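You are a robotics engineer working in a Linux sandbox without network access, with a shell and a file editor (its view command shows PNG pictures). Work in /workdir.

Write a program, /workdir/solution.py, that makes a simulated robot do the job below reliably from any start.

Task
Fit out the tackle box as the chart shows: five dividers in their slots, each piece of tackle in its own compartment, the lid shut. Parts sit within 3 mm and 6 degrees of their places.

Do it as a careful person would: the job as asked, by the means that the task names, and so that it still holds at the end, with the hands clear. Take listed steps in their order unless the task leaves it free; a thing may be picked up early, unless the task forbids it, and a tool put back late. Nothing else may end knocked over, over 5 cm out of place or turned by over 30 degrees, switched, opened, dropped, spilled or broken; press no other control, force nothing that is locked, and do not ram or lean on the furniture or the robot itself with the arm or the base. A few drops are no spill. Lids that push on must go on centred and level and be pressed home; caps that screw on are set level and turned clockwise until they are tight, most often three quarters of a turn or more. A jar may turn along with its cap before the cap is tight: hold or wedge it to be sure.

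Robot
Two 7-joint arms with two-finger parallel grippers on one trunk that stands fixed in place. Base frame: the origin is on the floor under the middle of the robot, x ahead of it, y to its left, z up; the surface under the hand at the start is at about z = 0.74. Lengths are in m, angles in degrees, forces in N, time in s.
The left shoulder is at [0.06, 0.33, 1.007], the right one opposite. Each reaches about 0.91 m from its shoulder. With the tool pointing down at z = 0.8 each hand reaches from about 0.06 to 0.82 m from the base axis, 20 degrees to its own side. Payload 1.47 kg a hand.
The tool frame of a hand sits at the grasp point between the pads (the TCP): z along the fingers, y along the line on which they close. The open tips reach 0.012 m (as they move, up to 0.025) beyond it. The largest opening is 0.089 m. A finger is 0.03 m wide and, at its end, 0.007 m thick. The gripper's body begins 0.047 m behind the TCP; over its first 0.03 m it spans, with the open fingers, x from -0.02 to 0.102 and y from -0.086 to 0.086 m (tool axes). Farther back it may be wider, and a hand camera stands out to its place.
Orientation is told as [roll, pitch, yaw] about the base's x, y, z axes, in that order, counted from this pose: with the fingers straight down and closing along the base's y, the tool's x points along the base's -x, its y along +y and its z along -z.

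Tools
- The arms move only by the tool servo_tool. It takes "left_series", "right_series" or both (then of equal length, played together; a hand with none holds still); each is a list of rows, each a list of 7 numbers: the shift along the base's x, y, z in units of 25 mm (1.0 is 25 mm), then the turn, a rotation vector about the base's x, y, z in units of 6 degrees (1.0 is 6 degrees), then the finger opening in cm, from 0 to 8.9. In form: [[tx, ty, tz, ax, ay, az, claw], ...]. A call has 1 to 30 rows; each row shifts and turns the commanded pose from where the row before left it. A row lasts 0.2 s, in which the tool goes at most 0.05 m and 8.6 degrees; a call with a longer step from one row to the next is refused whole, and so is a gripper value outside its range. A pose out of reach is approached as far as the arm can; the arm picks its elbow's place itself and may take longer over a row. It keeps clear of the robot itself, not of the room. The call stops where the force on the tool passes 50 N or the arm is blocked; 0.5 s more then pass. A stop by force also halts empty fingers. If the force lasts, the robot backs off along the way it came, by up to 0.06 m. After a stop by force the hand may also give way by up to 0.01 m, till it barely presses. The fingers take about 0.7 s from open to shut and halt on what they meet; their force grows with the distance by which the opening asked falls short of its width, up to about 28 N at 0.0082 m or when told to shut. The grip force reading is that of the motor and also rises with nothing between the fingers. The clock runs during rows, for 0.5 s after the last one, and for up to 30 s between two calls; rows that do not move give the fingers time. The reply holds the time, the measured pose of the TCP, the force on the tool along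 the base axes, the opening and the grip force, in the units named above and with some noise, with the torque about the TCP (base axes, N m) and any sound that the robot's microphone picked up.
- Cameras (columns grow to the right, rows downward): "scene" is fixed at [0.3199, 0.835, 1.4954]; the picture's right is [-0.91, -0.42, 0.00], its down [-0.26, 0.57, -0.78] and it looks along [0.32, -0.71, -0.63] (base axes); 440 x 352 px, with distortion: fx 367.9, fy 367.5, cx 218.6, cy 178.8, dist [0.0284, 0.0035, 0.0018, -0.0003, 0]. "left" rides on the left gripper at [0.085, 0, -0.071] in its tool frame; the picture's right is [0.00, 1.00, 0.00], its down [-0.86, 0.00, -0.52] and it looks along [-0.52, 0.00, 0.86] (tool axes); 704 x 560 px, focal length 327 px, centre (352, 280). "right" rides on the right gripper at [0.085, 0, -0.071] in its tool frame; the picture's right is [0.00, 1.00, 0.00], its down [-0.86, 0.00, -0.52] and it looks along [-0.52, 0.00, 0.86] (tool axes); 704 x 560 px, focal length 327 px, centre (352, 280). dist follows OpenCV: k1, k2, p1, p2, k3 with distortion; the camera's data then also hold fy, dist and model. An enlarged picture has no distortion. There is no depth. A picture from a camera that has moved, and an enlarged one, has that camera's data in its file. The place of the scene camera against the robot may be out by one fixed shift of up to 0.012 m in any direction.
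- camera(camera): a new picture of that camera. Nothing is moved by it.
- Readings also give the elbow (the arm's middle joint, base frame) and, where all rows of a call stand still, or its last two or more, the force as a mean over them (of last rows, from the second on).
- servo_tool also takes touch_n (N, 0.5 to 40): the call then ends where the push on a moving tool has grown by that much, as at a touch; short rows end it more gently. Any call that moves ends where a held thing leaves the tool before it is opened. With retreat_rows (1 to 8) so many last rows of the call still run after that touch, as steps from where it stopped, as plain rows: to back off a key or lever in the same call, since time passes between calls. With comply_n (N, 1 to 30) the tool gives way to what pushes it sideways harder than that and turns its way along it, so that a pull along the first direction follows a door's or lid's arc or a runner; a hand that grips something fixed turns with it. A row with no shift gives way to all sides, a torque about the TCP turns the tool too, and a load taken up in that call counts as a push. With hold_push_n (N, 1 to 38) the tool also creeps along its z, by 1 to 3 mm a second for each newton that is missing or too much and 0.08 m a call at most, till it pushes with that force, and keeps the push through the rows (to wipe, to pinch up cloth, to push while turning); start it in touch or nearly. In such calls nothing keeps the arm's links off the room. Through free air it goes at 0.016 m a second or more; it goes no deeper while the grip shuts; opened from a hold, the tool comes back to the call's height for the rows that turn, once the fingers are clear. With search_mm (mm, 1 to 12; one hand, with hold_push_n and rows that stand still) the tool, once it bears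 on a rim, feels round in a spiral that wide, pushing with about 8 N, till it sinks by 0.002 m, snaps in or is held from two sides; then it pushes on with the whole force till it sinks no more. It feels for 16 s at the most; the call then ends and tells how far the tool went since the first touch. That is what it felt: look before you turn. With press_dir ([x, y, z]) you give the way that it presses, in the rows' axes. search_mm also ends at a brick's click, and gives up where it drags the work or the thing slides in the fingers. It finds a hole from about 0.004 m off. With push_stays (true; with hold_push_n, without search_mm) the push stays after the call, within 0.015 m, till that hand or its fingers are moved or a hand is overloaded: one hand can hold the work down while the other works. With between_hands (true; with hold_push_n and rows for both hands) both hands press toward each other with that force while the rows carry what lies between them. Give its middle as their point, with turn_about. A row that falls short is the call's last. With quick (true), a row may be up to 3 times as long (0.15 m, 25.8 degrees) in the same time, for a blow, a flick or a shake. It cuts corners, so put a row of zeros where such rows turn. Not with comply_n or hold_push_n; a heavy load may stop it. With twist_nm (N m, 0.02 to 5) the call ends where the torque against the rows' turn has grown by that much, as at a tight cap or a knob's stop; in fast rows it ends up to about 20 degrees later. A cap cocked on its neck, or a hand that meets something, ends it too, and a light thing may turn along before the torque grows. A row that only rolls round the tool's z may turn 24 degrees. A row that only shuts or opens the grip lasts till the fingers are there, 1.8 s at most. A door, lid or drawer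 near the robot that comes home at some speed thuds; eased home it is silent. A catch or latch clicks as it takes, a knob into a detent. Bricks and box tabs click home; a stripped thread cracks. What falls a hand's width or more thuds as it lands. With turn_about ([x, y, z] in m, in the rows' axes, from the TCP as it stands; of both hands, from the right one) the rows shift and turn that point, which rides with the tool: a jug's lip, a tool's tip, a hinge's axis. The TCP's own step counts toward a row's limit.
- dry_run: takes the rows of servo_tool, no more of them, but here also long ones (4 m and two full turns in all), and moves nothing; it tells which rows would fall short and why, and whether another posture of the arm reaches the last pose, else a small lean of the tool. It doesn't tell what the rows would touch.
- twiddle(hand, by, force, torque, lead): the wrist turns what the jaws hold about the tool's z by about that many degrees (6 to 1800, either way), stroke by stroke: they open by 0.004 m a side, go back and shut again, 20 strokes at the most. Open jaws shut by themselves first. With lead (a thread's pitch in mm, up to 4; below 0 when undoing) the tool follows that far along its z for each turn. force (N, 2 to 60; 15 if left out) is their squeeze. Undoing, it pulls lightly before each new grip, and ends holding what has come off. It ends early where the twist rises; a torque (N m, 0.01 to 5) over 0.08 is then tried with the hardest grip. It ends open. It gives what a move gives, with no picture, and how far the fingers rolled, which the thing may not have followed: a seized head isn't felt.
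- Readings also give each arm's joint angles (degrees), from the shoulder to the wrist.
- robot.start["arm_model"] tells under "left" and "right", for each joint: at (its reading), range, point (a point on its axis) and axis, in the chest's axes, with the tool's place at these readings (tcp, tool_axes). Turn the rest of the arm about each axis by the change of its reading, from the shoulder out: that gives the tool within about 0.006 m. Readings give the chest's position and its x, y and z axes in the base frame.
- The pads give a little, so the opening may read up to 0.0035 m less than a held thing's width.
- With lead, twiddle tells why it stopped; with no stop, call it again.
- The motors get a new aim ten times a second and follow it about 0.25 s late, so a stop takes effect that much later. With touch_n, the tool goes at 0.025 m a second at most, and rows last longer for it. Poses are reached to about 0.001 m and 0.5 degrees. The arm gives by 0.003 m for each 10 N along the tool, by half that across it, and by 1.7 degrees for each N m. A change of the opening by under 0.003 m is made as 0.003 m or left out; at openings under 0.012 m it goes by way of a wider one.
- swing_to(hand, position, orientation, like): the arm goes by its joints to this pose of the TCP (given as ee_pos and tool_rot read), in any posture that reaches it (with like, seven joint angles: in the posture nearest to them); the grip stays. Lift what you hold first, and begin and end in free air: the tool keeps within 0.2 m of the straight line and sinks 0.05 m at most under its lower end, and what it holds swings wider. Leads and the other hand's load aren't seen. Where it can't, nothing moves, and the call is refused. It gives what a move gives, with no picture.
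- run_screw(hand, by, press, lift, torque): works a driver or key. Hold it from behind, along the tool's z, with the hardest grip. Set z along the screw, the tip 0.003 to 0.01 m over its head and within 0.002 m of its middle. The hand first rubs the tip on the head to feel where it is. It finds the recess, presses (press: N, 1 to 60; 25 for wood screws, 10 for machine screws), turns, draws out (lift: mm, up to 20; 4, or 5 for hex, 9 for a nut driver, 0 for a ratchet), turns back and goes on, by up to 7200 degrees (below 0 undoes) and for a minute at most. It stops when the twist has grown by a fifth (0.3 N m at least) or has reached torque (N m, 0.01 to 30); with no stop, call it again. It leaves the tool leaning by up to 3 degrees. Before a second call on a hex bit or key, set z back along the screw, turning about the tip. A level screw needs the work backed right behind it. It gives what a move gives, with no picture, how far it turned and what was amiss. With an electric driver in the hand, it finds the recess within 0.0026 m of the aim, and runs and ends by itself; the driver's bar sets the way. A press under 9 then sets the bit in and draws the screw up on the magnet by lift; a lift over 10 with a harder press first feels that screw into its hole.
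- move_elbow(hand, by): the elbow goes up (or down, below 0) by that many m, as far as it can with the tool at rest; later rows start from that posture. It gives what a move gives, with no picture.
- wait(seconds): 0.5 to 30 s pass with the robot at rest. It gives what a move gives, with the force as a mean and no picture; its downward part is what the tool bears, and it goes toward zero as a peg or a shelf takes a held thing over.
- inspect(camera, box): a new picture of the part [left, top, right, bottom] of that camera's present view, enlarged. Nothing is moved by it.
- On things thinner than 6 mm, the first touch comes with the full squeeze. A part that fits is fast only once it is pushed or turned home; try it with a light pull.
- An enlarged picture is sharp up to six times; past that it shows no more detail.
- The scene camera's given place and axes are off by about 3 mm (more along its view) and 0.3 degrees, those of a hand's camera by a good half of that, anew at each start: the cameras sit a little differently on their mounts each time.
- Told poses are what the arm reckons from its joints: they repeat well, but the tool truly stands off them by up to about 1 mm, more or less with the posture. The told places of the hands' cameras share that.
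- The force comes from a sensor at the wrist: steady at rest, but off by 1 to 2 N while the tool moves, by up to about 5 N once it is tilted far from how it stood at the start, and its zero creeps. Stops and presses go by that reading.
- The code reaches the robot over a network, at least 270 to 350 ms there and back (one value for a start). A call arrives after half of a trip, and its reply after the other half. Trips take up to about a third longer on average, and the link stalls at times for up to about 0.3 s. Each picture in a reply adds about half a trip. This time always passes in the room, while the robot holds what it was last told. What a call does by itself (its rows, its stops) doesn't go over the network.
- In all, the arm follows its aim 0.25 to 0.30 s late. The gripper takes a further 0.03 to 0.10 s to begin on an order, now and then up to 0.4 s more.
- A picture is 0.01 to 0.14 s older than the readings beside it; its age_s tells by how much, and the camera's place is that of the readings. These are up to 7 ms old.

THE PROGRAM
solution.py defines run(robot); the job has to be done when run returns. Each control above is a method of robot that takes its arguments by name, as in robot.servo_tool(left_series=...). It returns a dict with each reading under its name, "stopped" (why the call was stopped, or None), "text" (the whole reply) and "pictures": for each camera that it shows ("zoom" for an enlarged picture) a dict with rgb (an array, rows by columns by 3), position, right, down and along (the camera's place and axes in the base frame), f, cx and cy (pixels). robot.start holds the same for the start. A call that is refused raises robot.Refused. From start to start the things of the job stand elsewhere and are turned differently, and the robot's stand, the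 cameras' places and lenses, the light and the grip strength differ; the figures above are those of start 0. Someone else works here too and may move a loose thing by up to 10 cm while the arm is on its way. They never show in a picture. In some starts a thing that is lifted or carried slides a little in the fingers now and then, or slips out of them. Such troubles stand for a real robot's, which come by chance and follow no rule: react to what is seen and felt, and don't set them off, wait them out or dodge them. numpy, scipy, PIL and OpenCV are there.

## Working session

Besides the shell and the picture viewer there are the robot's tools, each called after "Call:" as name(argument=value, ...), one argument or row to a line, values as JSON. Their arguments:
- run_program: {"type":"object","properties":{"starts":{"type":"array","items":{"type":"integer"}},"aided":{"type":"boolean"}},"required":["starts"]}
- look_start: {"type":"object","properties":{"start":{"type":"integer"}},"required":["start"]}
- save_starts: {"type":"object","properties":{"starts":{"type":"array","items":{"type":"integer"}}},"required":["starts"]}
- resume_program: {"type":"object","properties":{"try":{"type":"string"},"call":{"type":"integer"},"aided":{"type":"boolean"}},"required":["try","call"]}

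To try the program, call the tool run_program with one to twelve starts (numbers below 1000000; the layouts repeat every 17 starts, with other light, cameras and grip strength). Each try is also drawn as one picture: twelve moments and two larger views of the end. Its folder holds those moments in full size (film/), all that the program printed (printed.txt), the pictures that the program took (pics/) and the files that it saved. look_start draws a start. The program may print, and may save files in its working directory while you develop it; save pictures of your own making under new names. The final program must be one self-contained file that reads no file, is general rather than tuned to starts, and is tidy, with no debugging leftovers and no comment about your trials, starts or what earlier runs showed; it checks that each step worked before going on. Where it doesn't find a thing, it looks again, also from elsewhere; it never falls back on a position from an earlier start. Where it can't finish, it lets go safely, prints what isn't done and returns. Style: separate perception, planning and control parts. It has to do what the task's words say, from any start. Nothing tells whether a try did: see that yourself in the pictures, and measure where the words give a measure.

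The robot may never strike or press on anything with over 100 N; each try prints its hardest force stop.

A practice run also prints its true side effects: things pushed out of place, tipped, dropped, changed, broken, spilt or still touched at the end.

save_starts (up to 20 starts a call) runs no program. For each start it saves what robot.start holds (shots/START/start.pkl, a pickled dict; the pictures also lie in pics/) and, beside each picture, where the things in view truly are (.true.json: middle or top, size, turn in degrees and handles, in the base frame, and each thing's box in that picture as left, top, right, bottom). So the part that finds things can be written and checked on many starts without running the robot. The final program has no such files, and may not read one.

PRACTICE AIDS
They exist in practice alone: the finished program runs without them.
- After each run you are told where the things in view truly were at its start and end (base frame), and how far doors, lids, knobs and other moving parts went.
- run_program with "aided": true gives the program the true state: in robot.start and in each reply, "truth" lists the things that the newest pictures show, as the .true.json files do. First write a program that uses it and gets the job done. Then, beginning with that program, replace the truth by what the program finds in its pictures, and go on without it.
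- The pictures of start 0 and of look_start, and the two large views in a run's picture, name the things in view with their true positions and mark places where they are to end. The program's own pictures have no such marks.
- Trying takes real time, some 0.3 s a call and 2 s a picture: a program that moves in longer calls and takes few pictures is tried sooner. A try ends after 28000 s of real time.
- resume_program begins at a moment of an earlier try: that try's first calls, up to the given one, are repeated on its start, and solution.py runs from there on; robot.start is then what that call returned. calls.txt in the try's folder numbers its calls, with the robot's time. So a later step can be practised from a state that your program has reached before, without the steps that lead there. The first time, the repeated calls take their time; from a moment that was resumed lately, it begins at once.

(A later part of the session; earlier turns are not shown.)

```bash
cd /workdir && cat src/q_job.py && cat dev/hooks.py && cat dev/x33.py
```

```text
# ======================================================================================================================
# The job
# ======================================================================================================================

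FACE_ON, ASLANT = (90, 75, 60), (60, 72, 50, 85)


class Job:
    """The steps of the task in their order, each tried again after a setback."""

    def __init__(self, robot):
        self.rig = Rig(robot)
        self.scene = Scene()
        self.mover = Mover(self.rig, self.scene)
        self.scout = Scout(self.mover)
        self.handler = Handler(self.scout)
        self.tried = Counter()

    def attempt(self, step, *arguments):
        """What a step gives, or None after a setback."""
        try:
            return step(*arguments)
        except (Setback, ValueError, cv2.error) as setback:
            print(f"Setback: {setback}.")
            self.tried["search"] += isinstance(setback, Lost)
            return None

    def persist(self, step, *arguments, tries=14):
        """Repeats a step until it tells that its aim is met."""
        self.handler.failed.clear()
        self.tried.clear()
        for _ in range(tries):
            if self.attempt(step, *arguments):
                return True
            self.free_hands()
            if self.tried["search"]:
                break
        return False

    def free_hands(self):
        """Sets down whatever the hands still hold, and notes where a lost thing should be looked for."""
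        for hand in self.rig.hands:
            if hand.load is not None and hand.holds(hand.load.width):
                rests = table_rests(self.scene, hand.load.kind, hand.pose @ hand.load.pose)
                self.attempt(self.handler.put_on_table, hand, rests)
            if hand.load is not None and hand.holds(hand.load.width):
                self.attempt(self.handler.put_down_here, hand)
            if hand.load is not None:
                self.scene.things.append(Sighting(hand.load.kind, (hand.pose @ hand.load.pose).at_height(BOARD_Z)))
                hand.load = None

    def get_ready(self):
        self.scout.balance_colours()
        self.scout.find_box()
        self.scout.calibrate(self.rig.left)
        self.scout.read_chart()
        self.scout.survey(self.rig.left, [DIVIDER])
        self.scout.calibrate(self.rig.right)
        self.scout.survey(self.rig.right, TACKLE)
        return True

    def place(self, thing, rests_in):
        """Brings a thing to one of its rests in the box and gives the hand that did it; None if there's no way."""
        bearings = FACE_ON if thing.kind is DIVIDER else ASLANT
        self.handler.draw_box_near()
        plan = self.handler.choose(thing, rests_in(self.scene.box), bearings)
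        if plan is None:
            return None
        hand, grasp, release = plan
        self.handler.pick(hand, thing, grasp)
        self.tried["entry"] += 1
        self.handler.bring_to_box(hand, release, bearings)
        self.handler.put_in_box(hand, rests_in, release)
        return hand

    def set_out(self, thing):
        """Moves a thing to where it lies better for the hands; tells whether there was a way."""
        plans = (self.handler.choose(thing, table_rests(self.scene, thing.kind, thing.pose, thing, righting))
                 for righting in (True, False))
        plan = next(filter(None, plans), None)
        if plan is None:
            return False
        hand, grasp, release = plan
        self.tried["set out"] += 1
        self.handler.pick(hand, thing, grasp)
        self.handler.put_on_table(hand, [release.rest])
        return True

    def draw_free(self, thing):
        """Draws a thing that can't be gripped where it lies a little way into the open."""
        for hand in self.scout.hands_for(thing.pose.p):
            if self.handler.drag(hand, thing, list(open_places(hand.reach, thing, self.scene))):
                return
        self.handler.failed.clear()
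        thing.views = ()
        raise Setback(f"no way to take the {thing.kind.name} was found")

    def tidy(self, thing, cell):
        """Improves how a thing lies in its compartment; tells whether anything was done."""
        kind, box = thing.kind, self.scene.box
        self.tried["tidying"] += 1
        if self.tried["tidying"] > 2 or kind is SINKER:
            return False
        if not faces_right(thing, box, cell) and self.place(thing, lambda now: compartment_rests(now, cell, kind)):
            return True
        neat = neat_pose(thing, box, cell)
        shift, angle = neat.apart(thing.pose)
        return (shift > 0.005 or angle > 6) and any(self.handler.drag(hand, thing, [(0.0, neat)])
                                                    for hand in self.scout.hands_for(neat.p))

    def fit_divider(self, slot):
        """Takes a divider one step toward a slot; tells whether one sits there."""
        scene = self.scene
        if self.tried.pop("entry", 0):
            self.scout.check_slot(slot)
        if slot in scene.seated:
            return True
        thing = self.scout.find(DIVIDER)
        if scene.is_over_box(thing.pose.p):
            self.scout.check_slot(slot, thing.views)
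            if slot in scene.seated:
                return True
        hand = self.place(thing, lambda box: slot_rests(box, *slot))
        if hand:
            hand.grip(WIDE_OPEN)
            self.scout.check_slot(slot, self.scout.watch(hand, divider_seat(scene.box, *slot).p, 3.0))
            del self.tried["entry"]
        elif not self.set_out(thing):
            self.draw_free(thing)
        return slot in scene.seated

    def pack(self, kind, if_easy):
        """Takes a piece of tackle one step toward its compartment; if_easy leaves it where that needs a detour."""
        scene, cell = self.scene, self.scene.chart.compartments[kind]
        thing = self.scout.find(kind)
        if scene.is_packed(kind):
            return not self.tidy(thing, cell)
        if self.place(thing, lambda box: compartment_rests(box, cell, kind)):
            return False
        if if_easy and not scene.is_over_box(thing.pose.p):
            return True
        if not (self.tried["set out"] < 4 and self.set_out(thing)
                or self.place(thing, lambda box: compartment_rests(box, cell, kind, rough=True))):
            self.draw_free(thing)
        return False

    def review(self):
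        self.scout.review_box()
        return True

    def shut(self):
        self.scout.look_at_lid()
        if self.scene.lid > 2:
            self.handler.draw_box_near()
            self.handler.shut_lid()
            self.scout.look_at_lid()
        return self.scene.lid <= 2

    def do(self):
        scene = self.scene
        if not self.persist(self.get_ready, tries=3):
            return
        for _ in range(2):
            for slot in sorted(scene.chart.slots, key=lambda slot: -slot[1]):
                self.persist(self.fit_divider, slot)
            for if_easy, kind in product((True, False), TACKLE):
                if not scene.is_packed(kind):
                    self.persist(self.pack, kind, if_easy)
            self.persist(self.review, tries=2)
            if not self.missing():
                self.persist(self.shut, tries=5)
                return

    def missing(self):
        """What isn't in its place in the box."""
        scene = self.scene
        if scene.chart is None:
            return ["the dividers", "the tackle"]
        return ([f"the divider in lane {lane + 1}, slot {slot}" for lane, slot in scene.chart.slots
                 if (lane, slot) not in scene.seated]
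                + [f"the {kind.name}" for kind in TACKLE if not scene.is_packed(kind)])

    def finish(self):
        self.free_hands()
        for hand in self.rig.hands:
            self.attempt(self.mover.park, hand)
        undone = self.missing() + (["the lid"] if self.scene.lid > 2 else [])
        print(f"Not done: {'; '.join(undone)}." if undone else "The tackle box is fitted out and shut.")


def run(robot):
    job = Job(robot)
    try:
        job.do()
    finally:
        job.finish()

# ---- dev hooks
import pickle as _pk, time as _tm, traceback as _tb
_S=dict(n=0,truth={},job=None,t0=_tm.time(),div=[],log=open('log.txt','w'),stops=0)
_KEY={'minnow':'minnow','pencil':'pencil','crank':'crank','popper':'popper','sinker':'sinker','bead tub':'tub','float':'float','leader spool':'spool','divider':'yellow divider'}
def _log(*a):
    print('[%d %.0fs]'%(_S['n'],_S['job'].rig.readings['t'] if _S['job'] else 0),*a,file=_S['log'],flush=True)
_print=print
def print(*a,**k):
    if 'file' not in k: _print('[%d]'%_S['n'],*[str(x)[:150] for x in a]); _log('PRINT',*a)
    else: _print(*a,**k)
_call=Rig.call
def _c(self,control,**a):
    _S['n']+=1
    if _S['n']==_S.get('limit',1150): raise KeyboardInterrupt
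    r=_call(self,control,**a)
    if r.get('truth') and control in('camera','inspect'):
        _S['last']=r['truth']
    extra=[l[:160] for l in r['text'].split('\n') if control=='servo_tool' and not l.startswith(('left_','right_','chest','t:')) and 'joints allow' not in l and l.strip()]
    if extra: _log('  reply',str(extra)[:130])
    if control=='dry_run' and 'fall short' in r['text']: _log('  dry',r['text'][:200].replace('\n',' '))
    if control=='swing_to': _log('unwound',a['hand'],_v(r[a['hand']+'_joint angles']))
    return r
Rig.call=_c
_look=Hand.look
def _l(self,at=None,zoom=1.0):
    v=_look(self,at,zoom); sc=_S['job'].scene; v.n=_S['n']; v.truth=_S.get('last')
    if _S.get('keep',True):
        _pk.dump(dict(pic=dict(rgb=(v.rgb*self.white*255).round().astype(np.uint8),position=v.camera.p,right=v.camera.R[:,0],down=v.camera.R[:,1],along=v.camera.R[:,2],f=v.focal,cx=v.centre[0]+.5,cy=v.centre[1]+.5),white=self.white,hands=[(b.pose.p,b.pose.R,b.half) for b in v.hands],truth=v.truth,box=sc.box and (sc.box.p,sc.box.R),side=self.side,seated=set(sc.seated),things=[(t.kind.name,t.pose.p,t.pose.R,t.match) for t in sc.things],tool=(self.pose.p,self.pose.R),load=self.load and (self.load.kind.name,self.load.pose.p,self.load.pose.R,self.load.width),board=sc.board and (sc.board.p,sc.board.R),rack=sc.rack and (sc.rack.p,sc.rack.R)),open('v%03d.pkl'%v.n,'wb'))
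    return v
Hand.look=_l
def _tr(kind,p):
    c=[t for t in (_S.get('last') or []) if _KEY[kind.name] in t['name']]
    return min(c,key=lambda t:np.linalg.norm(np.array(t['centre'])-p)) if c else None
def _v(a): return ','.join('%.0f'%x for x in a)
def _err(kind,pose):
    t=_tr(kind,pose.p); tilt=angle_between(pose.R[:,2],UP)
    if not t: return 'at %s y%.0f t%.0f'%(_v(pose.p*1000),pose.yaw,tilt)
    return 'err %s yaw %.0f tilt %.0f/%s'%(_v((pose.p-t['centre'])*1000),wrap(pose.yaw-t['yaw']-(90 if kind is DIVIDER else 180),180 if kind is DIVIDER else 360) if kind.form!='round' else 0,tilt,t['tilt'])
def _wrap(cls,name,after=None,before=None):
    f=getattr(cls,name); static=isinstance(cls.__dict__[name],staticmethod)
    def g(*a,**k):
        if before: before(*a,**k)
        t=_tm.time(); r=f(*a,**k); _S['dt']=_tm.time()-t
        if after: after(r,*a,**k)
        return r
    setattr(cls,name,staticmethod(g) if static else g)
def _t(p): return '%s y%.0f l%.0f'%(_v(p.p*1000),lean_and_yaw(p.R)[1],angle_between(p.R[:,2],-UP))
def _inbox(s,t):
    if t.kind is DIVIDER or not s.scene.is_over_box(t.pose.p): return ''
    c=s.scene.chart.compartments[t.kind]; return 'OFF %s y%.0f'%(_v((s.scene.box.local(t.pose.p)-c.middle)[:2]*1000),wrap(t.pose.yaw-s.scene.box.yaw-90))
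_wrap(Scout,'inspect',lambda r,s,t:_log('inspect',r,t.kind.name,'m%.2f'%t.match,_err(t.kind,t.pose),_inbox(s,t),[v.n for v in t.views]))
_wrap(Scout,'confirm',lambda r,s,h,t:_log('confirm',r,'m%.2f %s'%(t.match,_err(t.kind,t.pose))))
_wrap(Scout,'in_hand',lambda r,s,h:_log('in_hand',r,_err(h.load.kind,h.pose@h.load.pose),'moved %.1fmm %.1fdeg'%(1000*_S['held'].apart(h.load.pose)[0],_S['held'].apart(h.load.pose)[1]),'gap',h.gap),lambda s,h:_S.update(held=h.load.pose))
_wrap(Scout,'survey',lambda r,s,h,k,w=False:_log('survey',h.side,w,' '.join('%s %.2f'%(t.kind.name[:3],t.match) for t in s.scene.things if t.kind in k),'board',s.scene.board and _v(s.scene.board.p*1000),'rack',s.scene.rack and _v(s.scene.rack.p*1000)))
_wrap(Scout,'calibrate',lambda r,s,h:_log('cal',h.side,h.mount_error.p.round(4),turn_vector(h.mount_error.R).round(2),s.scene.box.p.round(4),round(s.scene.box.yaw,1)))
_wrap(Scout,'read_chart',lambda r,s:_log('chart',s.scene.chart.slots,[(c.lane,c.left,c.head) for c in s.scene.chart.compartments.values()]))
_wrap(Scout,'check_slot',lambda r,s,sl,v=None:_log('slot',sl,sl in s.scene.seated,_err(DIVIDER,divider_seat(s.scene.box,*sl))))
_wrap(Handler,'choose',lambda r,s,t,re,b=():_log('choose',t.kind.name,'%.0fs'%_S['dt'],r and '%s %s open %.0f/%.1f -> %s drop %.0f shift %.0f'%(r[0].side,_t(r[1].tool),1000*r[1].opening,1000*r[1].load.width,_t(r[2].tool),1000*r[2].drop,1000*np.linalg.norm(r[2].shift))))
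_wrap(Handler,'pick',lambda r,s,h,t,g:_log('picked gap',h.gap))
_wrap(Handler,'drag',lambda r,s,h,t,g:(print if r else _log)('drag',t.kind.name,r,len(g),_t(h.pose),'%.0fs'%_S['dt']))
_wrap(Handler,'put_on_table',lambda r,s,h,t:print('set down',s.scene.things[-1].kind.name,_v(s.scene.things[-1].pose.p*1000)))
_wrap(Handler,'let_go',None,lambda s,h,o,d:_log('let go',_t(h.pose),'drop %.0f'%(1000*d),'F',h.reading('ft_force')))
_gr=Hand.grip
def _g(self,gap):
    g=self.gap; _gr(self,gap)
    if _S.get('letting'): _log('   grip',g,'ask %.4f'%gap,'->',self.gap)
Hand.grip=_g
_wrap(Handler,'let_go',lambda r,s,h,o,d:(_S.update(letting=0),_log('   lifted F',h.reading('ft_force'))),lambda *a:_S.update(letting=1))
_wrap(Scout,'look_at_lid',lambda r,s:_log('lid',s.scene.lid,[t.get('now') for t in _S.get('last') or [] if 'lid' in t['name']]))
_mb=Scene.move_box
def _m(self,box):
    if self.box is not None and self.box.apart(box)[0]>0.006: print('box moved',_v((box.p-self.box.p)*1000))
    _mb(self,box)
Scene.move_box=_m
_att=Job.attempt
def _a(self,step,*a):
    def g(*a):
        try: return step(*a)
        except (ValueError,cv2.error): _print(_tb.format_exc()[-700:]); raise
    return _att(self,g,*a)
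Job.attempt=_a
def _verdict(job):
    T={}
    for cam in ('scene','left','right'):
        for t in job.rig.call('camera',camera=cam).get('truth') or []: T[t['name'],str(t['centre'])]=t
    T=list(T.values()); b=[t for t in T if t['name']=='tackle box']
    if not b: return
    box=level_pose(*b[0]['centre'][:2],RIM_Z,b[0]['yaw']+90); out=[]
    for k,c in job.scene.chart.compartments.items():
        for t in T:
            if _KEY[k.name] in t['name']:
                d=(box.local(t['centre'])-c.middle)*1000; out.append('%s %.0f,%.0f,%.0f%s t%d'%(k.name[:3],d[0],d[1],d[2]+33-1000*k.half[2],' y%d'%wrap(t['yaw']+180-box.yaw-90) if k.form=='long' else '',t['tilt']))
    _print('END',' | '.join(out),'lid',[t['now'] for t in T if 'lid' in t['name']])
def _main(job): job.do()
def run(robot):
    job=_S['job']=Job(robot)
    try:
        _main(job)
    except (Exception,KeyboardInterrupt): _print(_tb.format_exc()[-900:])
    finally:
        if job.scene.chart: _verdict(job)
        job.finish()
        _print('calls',_S['n'],'t',job.rig.readings['t'],'real %.0f'%(_tm.time()-_S['t0']))
_gr0=Job.get_ready
def _ready(self):
    _gr0(self); box=self.scene.box
    if box.p[0]>.625 and 0<box.p[1]<.02:
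        h=self.rig.left; hook=tool_pose(box.apply([lane_x(0),0,tip_reach(0.)-.009]),box.yaw-90)
        self.mover.travel(h,hook.raised(.08),0.); h.move(hook,step=.005,touch_n=5); h.move(hook.shifted((.016+.065)*box.R[:,0]),step=.005,touch_n=15)
        h.move(h.pose.shifted(-.005*box.R[:,0]),h.pose.raised(.09)); h.grip(WIDE_OPEN); print('pushed the box')
        self.scout.check_box(h)
    return True
Job.get_ready=_ready
```

```bash
cd /workdir && cat src/p_handle.py src/n_scout.py
```

```text
class Handler:
    """Picks things up, puts them down and works the lid."""

    def __init__(self, scout):
        self.scout, self.mover, self.rig, self.scene = scout, scout.mover, scout.rig, scout.scene
        self.failed = []

    def choose(self, thing, rests, bearings=()):
        """The best hand, grasp and release for bringing a thing to one of the rests, or None.

        Grasps like one that has failed are left out. With bearings, the other hand is sent to watch the box.
        """
        refused = {hand: [] for hand in self.rig.hands}

        def plans(hand):
            unseen = all(view.side != hand.side for view in thing.views)
            transfers = plan_transfers(hand.reach, thing, rests, self.scene.obstacles(thing))
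            for cost, (grasp, release) in islice(transfers, 150):
                if len(refused[hand]) > 7:
                    return
                yield cost + 4 * unseen, hand, grasp, release

        for _, hand, grasp, release in heapq.merge(*map(plans, self.rig.hands), key=lambda plan: plan[0]):
            if any(is_alike(grasp.tool, tool) for tool in self.failed + refused[hand]):
                continue
            self.mover.unwind(hand)
            self.mover.stand_by(hand, grasp.tool, bearings)
            if hand.can_reach(hand.reach.within(grasp.tool.raised(0.1)), grasp.tool, grasp.tool.raised(0.06),
                              release.tool.raised(0.05), release.tool):
                return hand, grasp, release
            refused[hand].append(grasp.tool)
        return None

    def pick(self, hand, thing, grasp):
        """Takes a thing and lifts it."""
        name, width = thing.kind.name, grasp.load.width
        self.mover.travel(hand, grasp.tool.shifted(-0.065 * grasp.way_in), max(grasp.opening, 0.05))
        planned = thing.pose
        if not self.scout.confirm(hand, thing):
            self.failed.append(grasp.tool)
            raise Setback(f"the {name} has moved")
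        tool = thing.pose @ planned.inverse() @ grasp.tool
        hand.grip(grasp.opening)
        stopped = hand.move(tool.shifted(-0.03 * grasp.way_in), touch_n=12) or hand.move(tool, step=0.005, touch_n=6)
        blocked = stopped and hand.pose.apart(tool)[0] > 0.003
        if not blocked:
            hand.grip(0.0)
        if blocked or not hand.holds(width):
            hand.grip(grasp.opening)
            hand.move(tool.shifted(-0.06 * grasp.way_in), step=0.02)
            thing.views = ()
            self.failed.append(grasp.tool)
            raise Setback(f"the fingers {'were blocked at' if blocked else 'missed'} the {name}")
        hand.load = grasp.load.slid(hand.pose.inverse() @ tool @ grasp.load.pose, hand.gap)
        self.scene.things.remove(thing)
        hand.move(hand.pose.shifted(-0.015 * grasp.way_in), hand.pose.shifted(-0.055 * grasp.way_in), step=0.012)
        hand.check_load()

    def best_release(self, hand, rests, like=None):
        """The best release of the load into one of the rests; with like, the tool is turned about as in that one."""
        load = hand.load
        rests = [rest for rest in rests if like is None or (rest.pose @ load.pose.inverse()).apart(like.tool)[1] < 45]
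        for _, release in plan_releases(hand.reach, load, rests, self.scene.obstacles()):
            return release
        raise Setback(f"the {load.kind.name} can't be put down as it sits in the fingers")

    def bring_to_box(self, hand, release, bearings):
        """Carries the load to over the front lane, and has the other hand check that the box is still there."""
        hover, box = hover_pose(release.tool, hand.load, 0.024), self.scene.box
        depth = box.local(hover.p)[0] - lane_x(0)
        if (depth > 0.03 and not self.scene.is_over_box(hand.pose.p)) or not self.mover.is_posted(hand.other, bearings):
            self.mover.travel(hand, hover.shifted(-depth * box.R[:, 0]))
            self.mover.post(hand.other, bearings)
            self.scout.check_box(hand.other)

    def line_up(self, hand, rests_in, release):
        """Holds the load over its place in the box until measuring both no longer changes the release."""
        release = self.best_release(hand, rests_in(self.scene.box), release)
        for _ in range(4):
            hover = hover_pose(release.tool, hand.load, 0.014)
            self.mover.travel(hand, hover)
            measured = self.scout.in_hand(hand)
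            hand.check_load()
            release = self.best_release(hand, rests_in(self.scene.box), release)
            shift, angle = hover_pose(release.tool, hand.load, 0.014).apart(hover)
            if shift < 0.005 and angle < 4 and (measured or hand.load.kind is not DIVIDER):
                return release
        raise Setback(f"the {hand.load.kind.name} couldn't be lined up with its place")

    def put_in_box(self, hand, rests_in, release):
        """Lowers the load into its place in the box and lets go; where it catches, tries a little to either side."""
        for aside in (0, 0, 0.001, -0.001):
            release, load = self.line_up(hand, rests_in, release), hand.load
            way = (tilted_entry(release.tool, load, self.scene.box) if load.kind is DIVIDER
                   else straight_entry(release, load))
            hand.move(*(pose.shifted(aside * self.scene.box.R[:, 0]) for pose in way), step=0.005, touch_n=6)
            hand.check_load()
            short = hand.pose.p[2] - release.tool.p[2]
            if short < 0.003 or (load.kind is not DIVIDER and release.drop + short < GENTLE_DROP):
                self.let_go(hand, load.opening, release.drop + short)
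                return
            hand.move(hand.pose.at_height(hover_pose(release.tool, load, 0.014).p[2]), step=0.01)
        raise Setback(f"the {hand.load.kind.name} didn't go in")

    def put_on_table(self, hand, rests):
        release = self.best_release(hand, rests)
        self.mover.travel(hand, release.tool.raised(0.025))
        hand.move(release.tool.raised(-0.001 * (release.drop == 0)), step=0.005, touch_n=4)
        hand.check_load()
        self.let_go(hand, hand.load.width + 0.012, release.drop)

    def put_down_here(self, hand):
        """Lowers the load straight down until it touches, and lets go."""
        tool = hand.pose
        hand.move(tool.raised(TABLE_Z - hand.load.points(tool)[:, 2].min()), step=0.005, touch_n=4)
        self.let_go(hand, hand.load.opening, 0.0)

    def let_go(self, hand, opening, drop):
        """Opens the fingers and lifts them clear; the load is expected to come to rest that much lower."""
        kind = hand.load.kind
        self.scene.things.append(Sighting(kind, (hand.pose @ hand.load.pose).raised(-drop)))
        hand.load = None
        if kind in SNUG and drop > 0.008:  # Once it has dropped, the fingers have room to come away from the walls.
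            hand.grip(max(opening, 0.0248))
            hand.grip(0.0212)
        else:
            hand.grip(opening)
        hand.move(hand.pose.raised(0.01), hand.pose.raised(0.055), step=0.012)

    def drag(self, hand, thing, goals):
        """Presses the shut fingers on a thing and draws it to one of the goals; tells whether there was a way."""
        for goal, way in islice(plan_drags(hand.reach, thing, goals, self.scene.obstacles(thing)), 30):
            if any(is_alike(way[0], tool) for tool in self.failed):
                continue
            self.failed.append(way[0])
            self.mover.make_room(hand, way[0])
            if hand.can_reach(hand.reach.within(way[0].raised(0.1)), way[0], way[-1]):
                break
        else:
            return False
        self.mover.travel(hand, way[0].raised(0.06), 0.05)
        thing.views = ()
        if not sight_in_place([hand.look()], thing, self.scene.screens(thing)):
            raise Setback(f"the {thing.kind.name} has moved")
        hand.grip(0.0)
        touched = hand.move(way[0].raised(0.03), touch_n=12) or hand.move(way[0].raised(-0.006), step=0.005, touch_n=4)
        height = hand.pose.p[2] - way[0].p[2]
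        if touched and height < 0.007:
            hand.move(*(pose.raised(height) for pose in way[1:]), step=0.003, hold_push_n=4)
            thing.pose = goal
        thing.match = 0.0
        hand.move(hand.pose.raised(0.01), hand.pose.raised(0.055), step=0.012)
        return True

    def draw_box_near(self):
        """Draws the box toward the robot if it stands too far off."""
        box = self.scene.box
        hand = min(self.rig.hands, key=lambda hand: np.linalg.norm(box.p - hand.reach.shoulder))
        way = plan_box_draw(hand.reach, box)
        if not way:
            return
        self.mover.travel(hand, way[0].raised(0.08), WIDE_OPEN)
        seen = self.scout.check_box(hand)[1]
        if seen is not None and seen.apart(box)[0] < 0.008:
            hand.grip(0.0)
            if not (hand.move(way[0].raised(0.02), touch_n=12) or hand.move(way[0], step=0.005, touch_n=4)):
                hand.move(way[1], step=0.005, touch_n=15)
                self.scene.move_box(box.shifted(hand.pose.p - way[0].p + 0.016 * box.R[:, 0]))
            hand.move(hand.pose.shifted(0.004 * box.R[:, 0]), hand.pose.raised(0.08), step=0.012)
            hand.grip(WIDE_OPEN)
            self.scout.check_box(hand)
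        raise Setback("the box stood too far off")

    def shut_lid(self):
        """Takes the lid's tab between the open fingers, leads it over and eases it down."""
        scene = self.scene
        options = [(cost, hand, way) for hand in self.rig.hands
                   for cost, way in plan_lid_ways(hand.reach, scene.box, scene.lid)]
        for _, hand, way in sorted(options, key=lambda option: option[0])[:24]:
            entry = way[0][0] @ Pose(np.array([0, 0, -0.05]))
            if not any(is_alike(entry, tool) for tool in self.failed) and hand.can_reach(
                    hand.reach.within(entry.raised(0.03)), *(pose for pose, _ in way[::4]), way[-1][0]):
                break
        else:
            self.failed.clear()
            raise Setback("the lid is out of reach")
        self.failed.append(entry)
        self.mover.travel(hand, entry, way[0][1])
        before = scene.box
        self.scout.watch(hand)
        if scene.box.apart(before)[0] > 0.008:
            raise Setback("the box has moved")
        poses, gaps = [scene.box @ before.inverse() @ pose for pose, _ in way], [gap for _, gap in way]
        stopped = hand.move(poses[0], step=0.006, touch_n=4) or hand.play(poses[1:], gaps[1:], touch_n=10)
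        if stopped:
            hand.grip(hand.gap + 0.01)
        hand.move(hand.pose @ Pose(np.array([0, 0, -0.05])), step=0.01)


class Scout:
    """Moves the cameras about and keeps the scene up to date with what they show."""

    def __init__(self, mover):
        self.mover, self.rig, self.scene = mover, mover.rig, mover.scene
        self.offset = Pose()

    def views_from(self, hand, poses):
        """A view from each of the poses that the hand gets to."""
        for pose in poses:
            try:
                self.mover.travel(hand, hand.reach.within(pose), WIDE_OPEN)
            except Setback:
                continue
            yield hand.look()

    def close_views(self, hand, where, apart_from=None):
        """Views from near by of the point that where() gives, each from another side than the one before."""
        scene, taken = self.scene, []
        while True:
            point, obstacles = where(), scene.obstacles(apart_from)
            options = [(view[0] + abs(wrap(yaw - hand.wound_yaw)) / 60 + 3 * (yaw in taken), yaw, view[1])
                       for yaw in range(0, 360, 45) if not taken or abs(wrap(yaw - taken[-1])) > 80
                       for view in [close_view(hand.reach, point, yaw, obstacles)] if view]
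            options.sort(key=lambda option: option[0])
            taken.append(options[self.mover.travel_to_any(hand, [option[2] for option in options], WIDE_OPEN)][1])
            yield self.check_box(hand)[0] if scene.is_over_box(point, 0.06) else hand.look()

    def hands_for(self, point):
        """The hands, the one that is better placed for a point first."""
        return sorted(self.rig.hands, key=lambda hand: np.linalg.norm(point - hand.reach.shoulder)
                      + 0.4 * min(np.linalg.norm(point - hand.pose.p), 0.4))

    # ---- Box and chart

    def balance_colours(self):
        for hand in self.rig.hands:
            self.mover.park(hand)
            hand.white = white_point(hand.picture())

    def find_box(self):
        for hand in self.rig.hands:
            self.mover.park(hand.other)
            places = ((0.45, 0.06), (0.35, 0.0), (0.55, 0.1), (0.45, 0.3))
            for view in self.views_from(hand, (tool_pose([x, y * hand.sign, 1.05]) for x, y in places)):
                box = find_box(view)
                if box is not None:
                    self.scene.move_box(box)
                    return
        raise Setback("the box wasn't found")

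    def calibrate(self, hand):
        """Learns how the hand's camera sits on its mount, from views of the box at several turns of the wrist."""
        self.mover.park(hand.other)
        for height in (0.17, 0.2, 0.15):
            over = self.scene.box.apply([-0.04, 0.04 * hand.sign, height])
            poses = [tool_pose(over, yaw * hand.sign, pitch) for yaw, pitch in ((0, 0), (60, 10), (130, 0))]
            views = list(self.views_from(hand, poses))
            boxes = [follow_box(view, self.scene.box) for view in views]
            if len(views) == len(poses) and all(box is not None and box.apart(boxes[0])[0] < 0.015 for box in boxes):
                error, box = calibrate_mount(views, boxes)
                if rims_agree(views, box):
                    hand.mount_error = error
                    self.scene.move_box(box)
                    return
            self.scene.move_box(next((box for box in boxes[::-1] if box is not None), self.scene.box))
        raise Setback(f"the {hand.side} camera couldn't be set against the box")

    def chart_views(self, hand):
        """Views toward the back of the table; one that shows a drawing is followed by one aimed right at it."""
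        x, y = self.scene.box.p[:2]
        poses = (tool_pose([max(x - back, 0.38), y + aside * hand.sign, 1.02], yaw * hand.sign, pitch)
                 for back, aside, yaw, pitch in ((0.1, 0.29, 5, -49), (0.15, 0.36, -8, -42), (0.05, 0.24, 18, -54),
                                                 (0.1, 0.29, 40, -45), (0.15, 0.1, -10, -45)))
        for view in self.views_from(hand, poses):
            yield view
            aims = [view.camera.p + view.rays(corners.mean(0)) for corners in drawing_corners(view)]
            yield from self.views_from(hand, (camera_pose(view.camera.p, aim, 16.0) for aim in aims[:1]))

    def read_chart(self):
        charts = (read_chart(view) for hand in self.rig.hands for view in self.chart_views(hand))
        self.scene.chart = next(filter(None, charts), None)
        if self.scene.chart is None:
            raise Setback("the chart couldn't be read")

    def check_box(self, hand):
        """Takes the box's pose from a view of this hand, as it stands; gives the view and that pose, if it shows."""
        view = hand.look()
        box = follow_box(view, self.scene.box)
        if box is not None:
            self.scene.move_box(box)
        return view, box

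    def watch(self, hand, point=None, zoom=1.0):
        """Views of the box, or of a point over it, from a hand and from its partner, in terms of the first one's arm.

        The arms reckon their places slightly differently; the box, which both cameras see, ties them together.
        """
        far_view, far_box = self.check_box(hand.other)
        view, box = self.check_box(hand)
        if box is None and far_box is None:
            raise Setback("the box is out of sight")
        if box is not None and far_box is not None and box.apart(far_box)[0] < 0.008:
            offset = box @ far_box.inverse()
            self.offset = offset if hand is self.rig.left else offset.inverse()
        offset = self.offset if hand is self.rig.left else self.offset.inverse()
        if box is None:
            self.scene.move_box(offset @ far_box)
        if point is not None:
            far_view = hand.other.look(point, zoom)
        far_view.camera = offset @ far_view.camera
        return [far_view, view]

    def views_of_box(self, place):
        """Two close views of a place, given in the box's frame, taken while the box stood still."""
        scene = self.scene
        for hand in self.hands_for(scene.box.apply(place)):
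            views, box = [], scene.box
            try:
                for view in islice(self.close_views(hand, lambda: scene.box.apply(place)), 4):
                    views, box = [*(views if scene.box.apart(box)[0] < 0.005 else []), view], scene.box
                    if len(views) == 2:
                        return views
            except Setback:
                continue
        raise Setback("the box couldn't be looked into")

    def check_slot(self, slot, views=None):
        """Notes whether a divider sits in a slot, from the views if they show it, else from close ones."""
        scene = self.scene
        scene.seated.discard(slot)
        if (views and is_seated(views, divider_seat(scene.box, *slot), scene.screens())
                or is_seated(self.views_of_box([lane_x(slot[0]), slot_y(slot[1]), 0.0]),
                             divider_seat(scene.box, *slot), scene.screens())):
            scene.seated.add(slot)
            scene.things = [thing for thing in scene.things if not scene.is_seated(thing)]

    def review_box(self):
        """Goes over all that should be in the box, and looks closer at whatever isn't plainly there."""
        scene = self.scene
        views, box = self.views_of_box([0, 0, 0.02]), scene.box
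        doubted = [thing for thing in scene.things if scene.is_over_box(thing.pose.p)
                   and not sight_in_place(views, thing, scene.screens(thing))]
        for slot in scene.chart.slots:
            self.check_slot(slot, views if scene.box.apart(box)[0] < 0.004 else None)
        for thing in doubted:
            if thing in scene.things:
                self.inspect(thing)

    def look_at_lid(self):
        for hand in self.rig.hands:
            self.mover.post(hand, (60, 72, 50, 85, 90, 75))
        views = [self.check_box(hand)[0] for hand in self.rig.hands]
        angle = lid_angle(views, self.scene.box)
        if angle is None:
            raise Setback("the lid's tab isn't in sight")
        self.scene.lid = angle

    # ---- Loose things

    def survey(self, hand, kinds, wide=False):
        """Looks over the hand's side of the table for things of these kinds, and for the boards."""
        scene, turn_out = self.scene, 25 * hand.sign
        places = [(0.36, 0.14, 0), (0.36, 0.40, 0), (0.6, 0.40, 0), (0.58, 0.2, 0), (0.62, 0.28, -15)]
        if wide:
            places = [(0.3, 0.02, 0), (0.5, 0.0, 0), (0.6, 0.12, -20), (0.45, 0.28, 0), (0.66, 0.42, -15),
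                      (0.45, 0.55, 0), (0.28, 0.3, 10)]
            turn_out = 60 * hand.sign
        views = list(self.views_from(hand, (tool_pose([x, y * hand.sign, 1.0], turn_out * (1 - abs(pitch) / 20), pitch)
                                            for x, y, pitch in places)))
        if not views:
            raise Setback(f"the {hand.side} hand couldn't look over the table")
        scene.board = find_board(views, BOARD, scene.screens()) or scene.board
        scene.move_rack(find_board(views, RACK, scene.screens()) or scene.rack)
        scene.bare[hand.side] = bare_table(views)
        for kind in kinds:
            self.note_things(views, kind)

    def note_things(self, views, kind):
        """Brings the loose things of a kind up to date with the views."""
        scene = self.scene
        found = [replace(thing, views=()) for thing in search_thing(views, kind, scene.screens())]
        if kind is DIVIDER and scene.rack:
            found = [replace(thing, views=thing.views[-1:])
                     for thing in racked_dividers(views, scene.rack, scene.screens())] + found
        found = [thing for thing in found if thing.match > 0.55 and not scene.is_seated(thing)
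                 and not any(is_part_of(thing, other) for other in scene.things)]
        known = [thing for thing in scene.things_of(kind) if not is_gone(views, thing, scene.screens())]
        count = DIVIDER_COUNT - len(scene.seated) if kind is DIVIDER else 1
        scene.things = [thing for thing in scene.things if thing.kind is not kind] + distinct(found + known)[:count]

    def find(self, kind):
        """A close sighting of the next thing of a kind, looked for over ever more of the table and in the box."""
        scene = self.scene
        hands = self.rig.hands if kind is DIVIDER else self.rig.hands[::-1]
        if scene.stale:
            self.survey(hands[0], [kind] if kind is DIVIDER else [one for one in TACKLE if not scene.is_packed(one)])
            scene.stale = False
        searches = [partial(self.survey, hand, [kind], wide) for wide in (False, True) for hand in hands]
        searches.insert(1, lambda: self.note_things(self.views_of_box([0, 0, 0.02]), kind))
        while searches or scene.things_of(kind):
            thing = min(scene.things_of(kind), key=lambda one: (one.match > 0, one.pose.apart(scene.box)[0]),
                        default=None)
            if thing is None:
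                searches.pop(0)()
            elif thing.views or self.inspect(thing):
                return thing
        raise Lost(f"the {kind.name} wasn't found")

    def inspect(self, thing):
        """Sights a thing closely from two sides, and tells whether it did; else forgets the thing."""
        for hand in self.hands_for(thing.pose.p):
            try:
                if self.sight_closely(hand, thing):
                    return True
                break
            except Setback:
                continue
        self.scene.things.remove(thing)
        return False

    def sight_closely(self, hand, thing):
        scene, views, box = self.scene, [], self.scene.box
        for view in islice(self.close_views(hand, lambda: thing.pose.p, thing), 4):
            views, box = [*(views[-1:] if scene.box.apart(box)[0] < 0.005 else []), view], scene.box
            seen = sight_again(views, thing, scene.screens(thing))
            if seen is None and len(views) > 1:
                views = views[-1:]
                seen = sight_again(views, thing, scene.screens(thing))
            if seen is None:
                continue
            shift = seen.pose.apart(thing.pose)[0]
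            scene.stale |= thing.match > 0 and shift > 0.025
            if len(views) > 1 and shift < 0.04:
                thing.adopt(self.come_to_rest(views, seen, scene.screens(thing)))
                return True
            thing.pose = seen.pose
        return False

    def follow_boards(self, views):
        scene = self.scene
        scene.board = follow_board(views, BOARD, scene.board, scene.screens())
        scene.move_rack(follow_board(views, RACK, scene.rack, scene.screens()))

    def come_to_rest(self, views, seen, screens):
        """A sighting, refined by what the thing stands in or lies on."""
        scene = self.scene
        self.follow_boards(views)
        if seen.kind is DIVIDER and scene.rack and seen.pose.apart(scene.rack)[0] < 0.11:
            for racked in racked_dividers(views, scene.rack, scene.screens()):
                if racked.pose.apart(seen.pose)[0] < 0.018 and racked.match > seen.match - 0.12:
                    return racked
        if seen.kind is SPOOL:  # Its outline is much the same at any tilt.
            lying = max((fit_lying(views, SPOOL, rest, screens) for rest in scene.spool_rests(seen.pose.p)),
                        key=lambda one: one.match)
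            if lying.match > seen.match - 0.06:
                return lying
        return settle(views, seen, scene.levels(seen), screens)

    def confirm(self, hand, thing):
        """Refines a sighting by a view from where the hand stands; tells whether the thing is still just there."""
        scene, expected = self.scene, thing.pose
        view = self.check_box(hand)[0] if scene.is_over_box(expected.p) else hand.look()
        if scene.is_racked(thing):
            self.follow_boards([view])
        now = sight_in_place([view], thing, scene.screens(thing))
        if now is None:
            thing.views = ()
            return False
        if not scene.is_racked(thing):
            unmoved = now.pose.apart(expected)[0] < 0.0035
            views = [earlier for earlier in thing.views[-2:] if unmoved and earlier.side == hand.side]
            thing.adopt(fit_lying([*views, view], thing.kind, thing.pose, scene.screens(thing)))
        return thing.pose.apart(expected)[0] < 0.012

    def in_hand(self, hand):
        """Measures the box, and how the load sits between the fingers; tells whether the load showed clearly."""
        load, tool = hand.load, hand.pose
        views = self.watch(hand, (tool @ load.pose).p, 3.0 if load.kind is DIVIDER else 2.0)
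        seen = sight_held(views, load.kind, tool @ load.pose, tool.R, self.scene.screens())
        held = tool.inverse() @ seen.pose
        hand.load = Load(load.kind, held, hand.gap) if load.kind is DIVIDER else load.slid(held, hand.gap)
        return seen.match > 0.5
```

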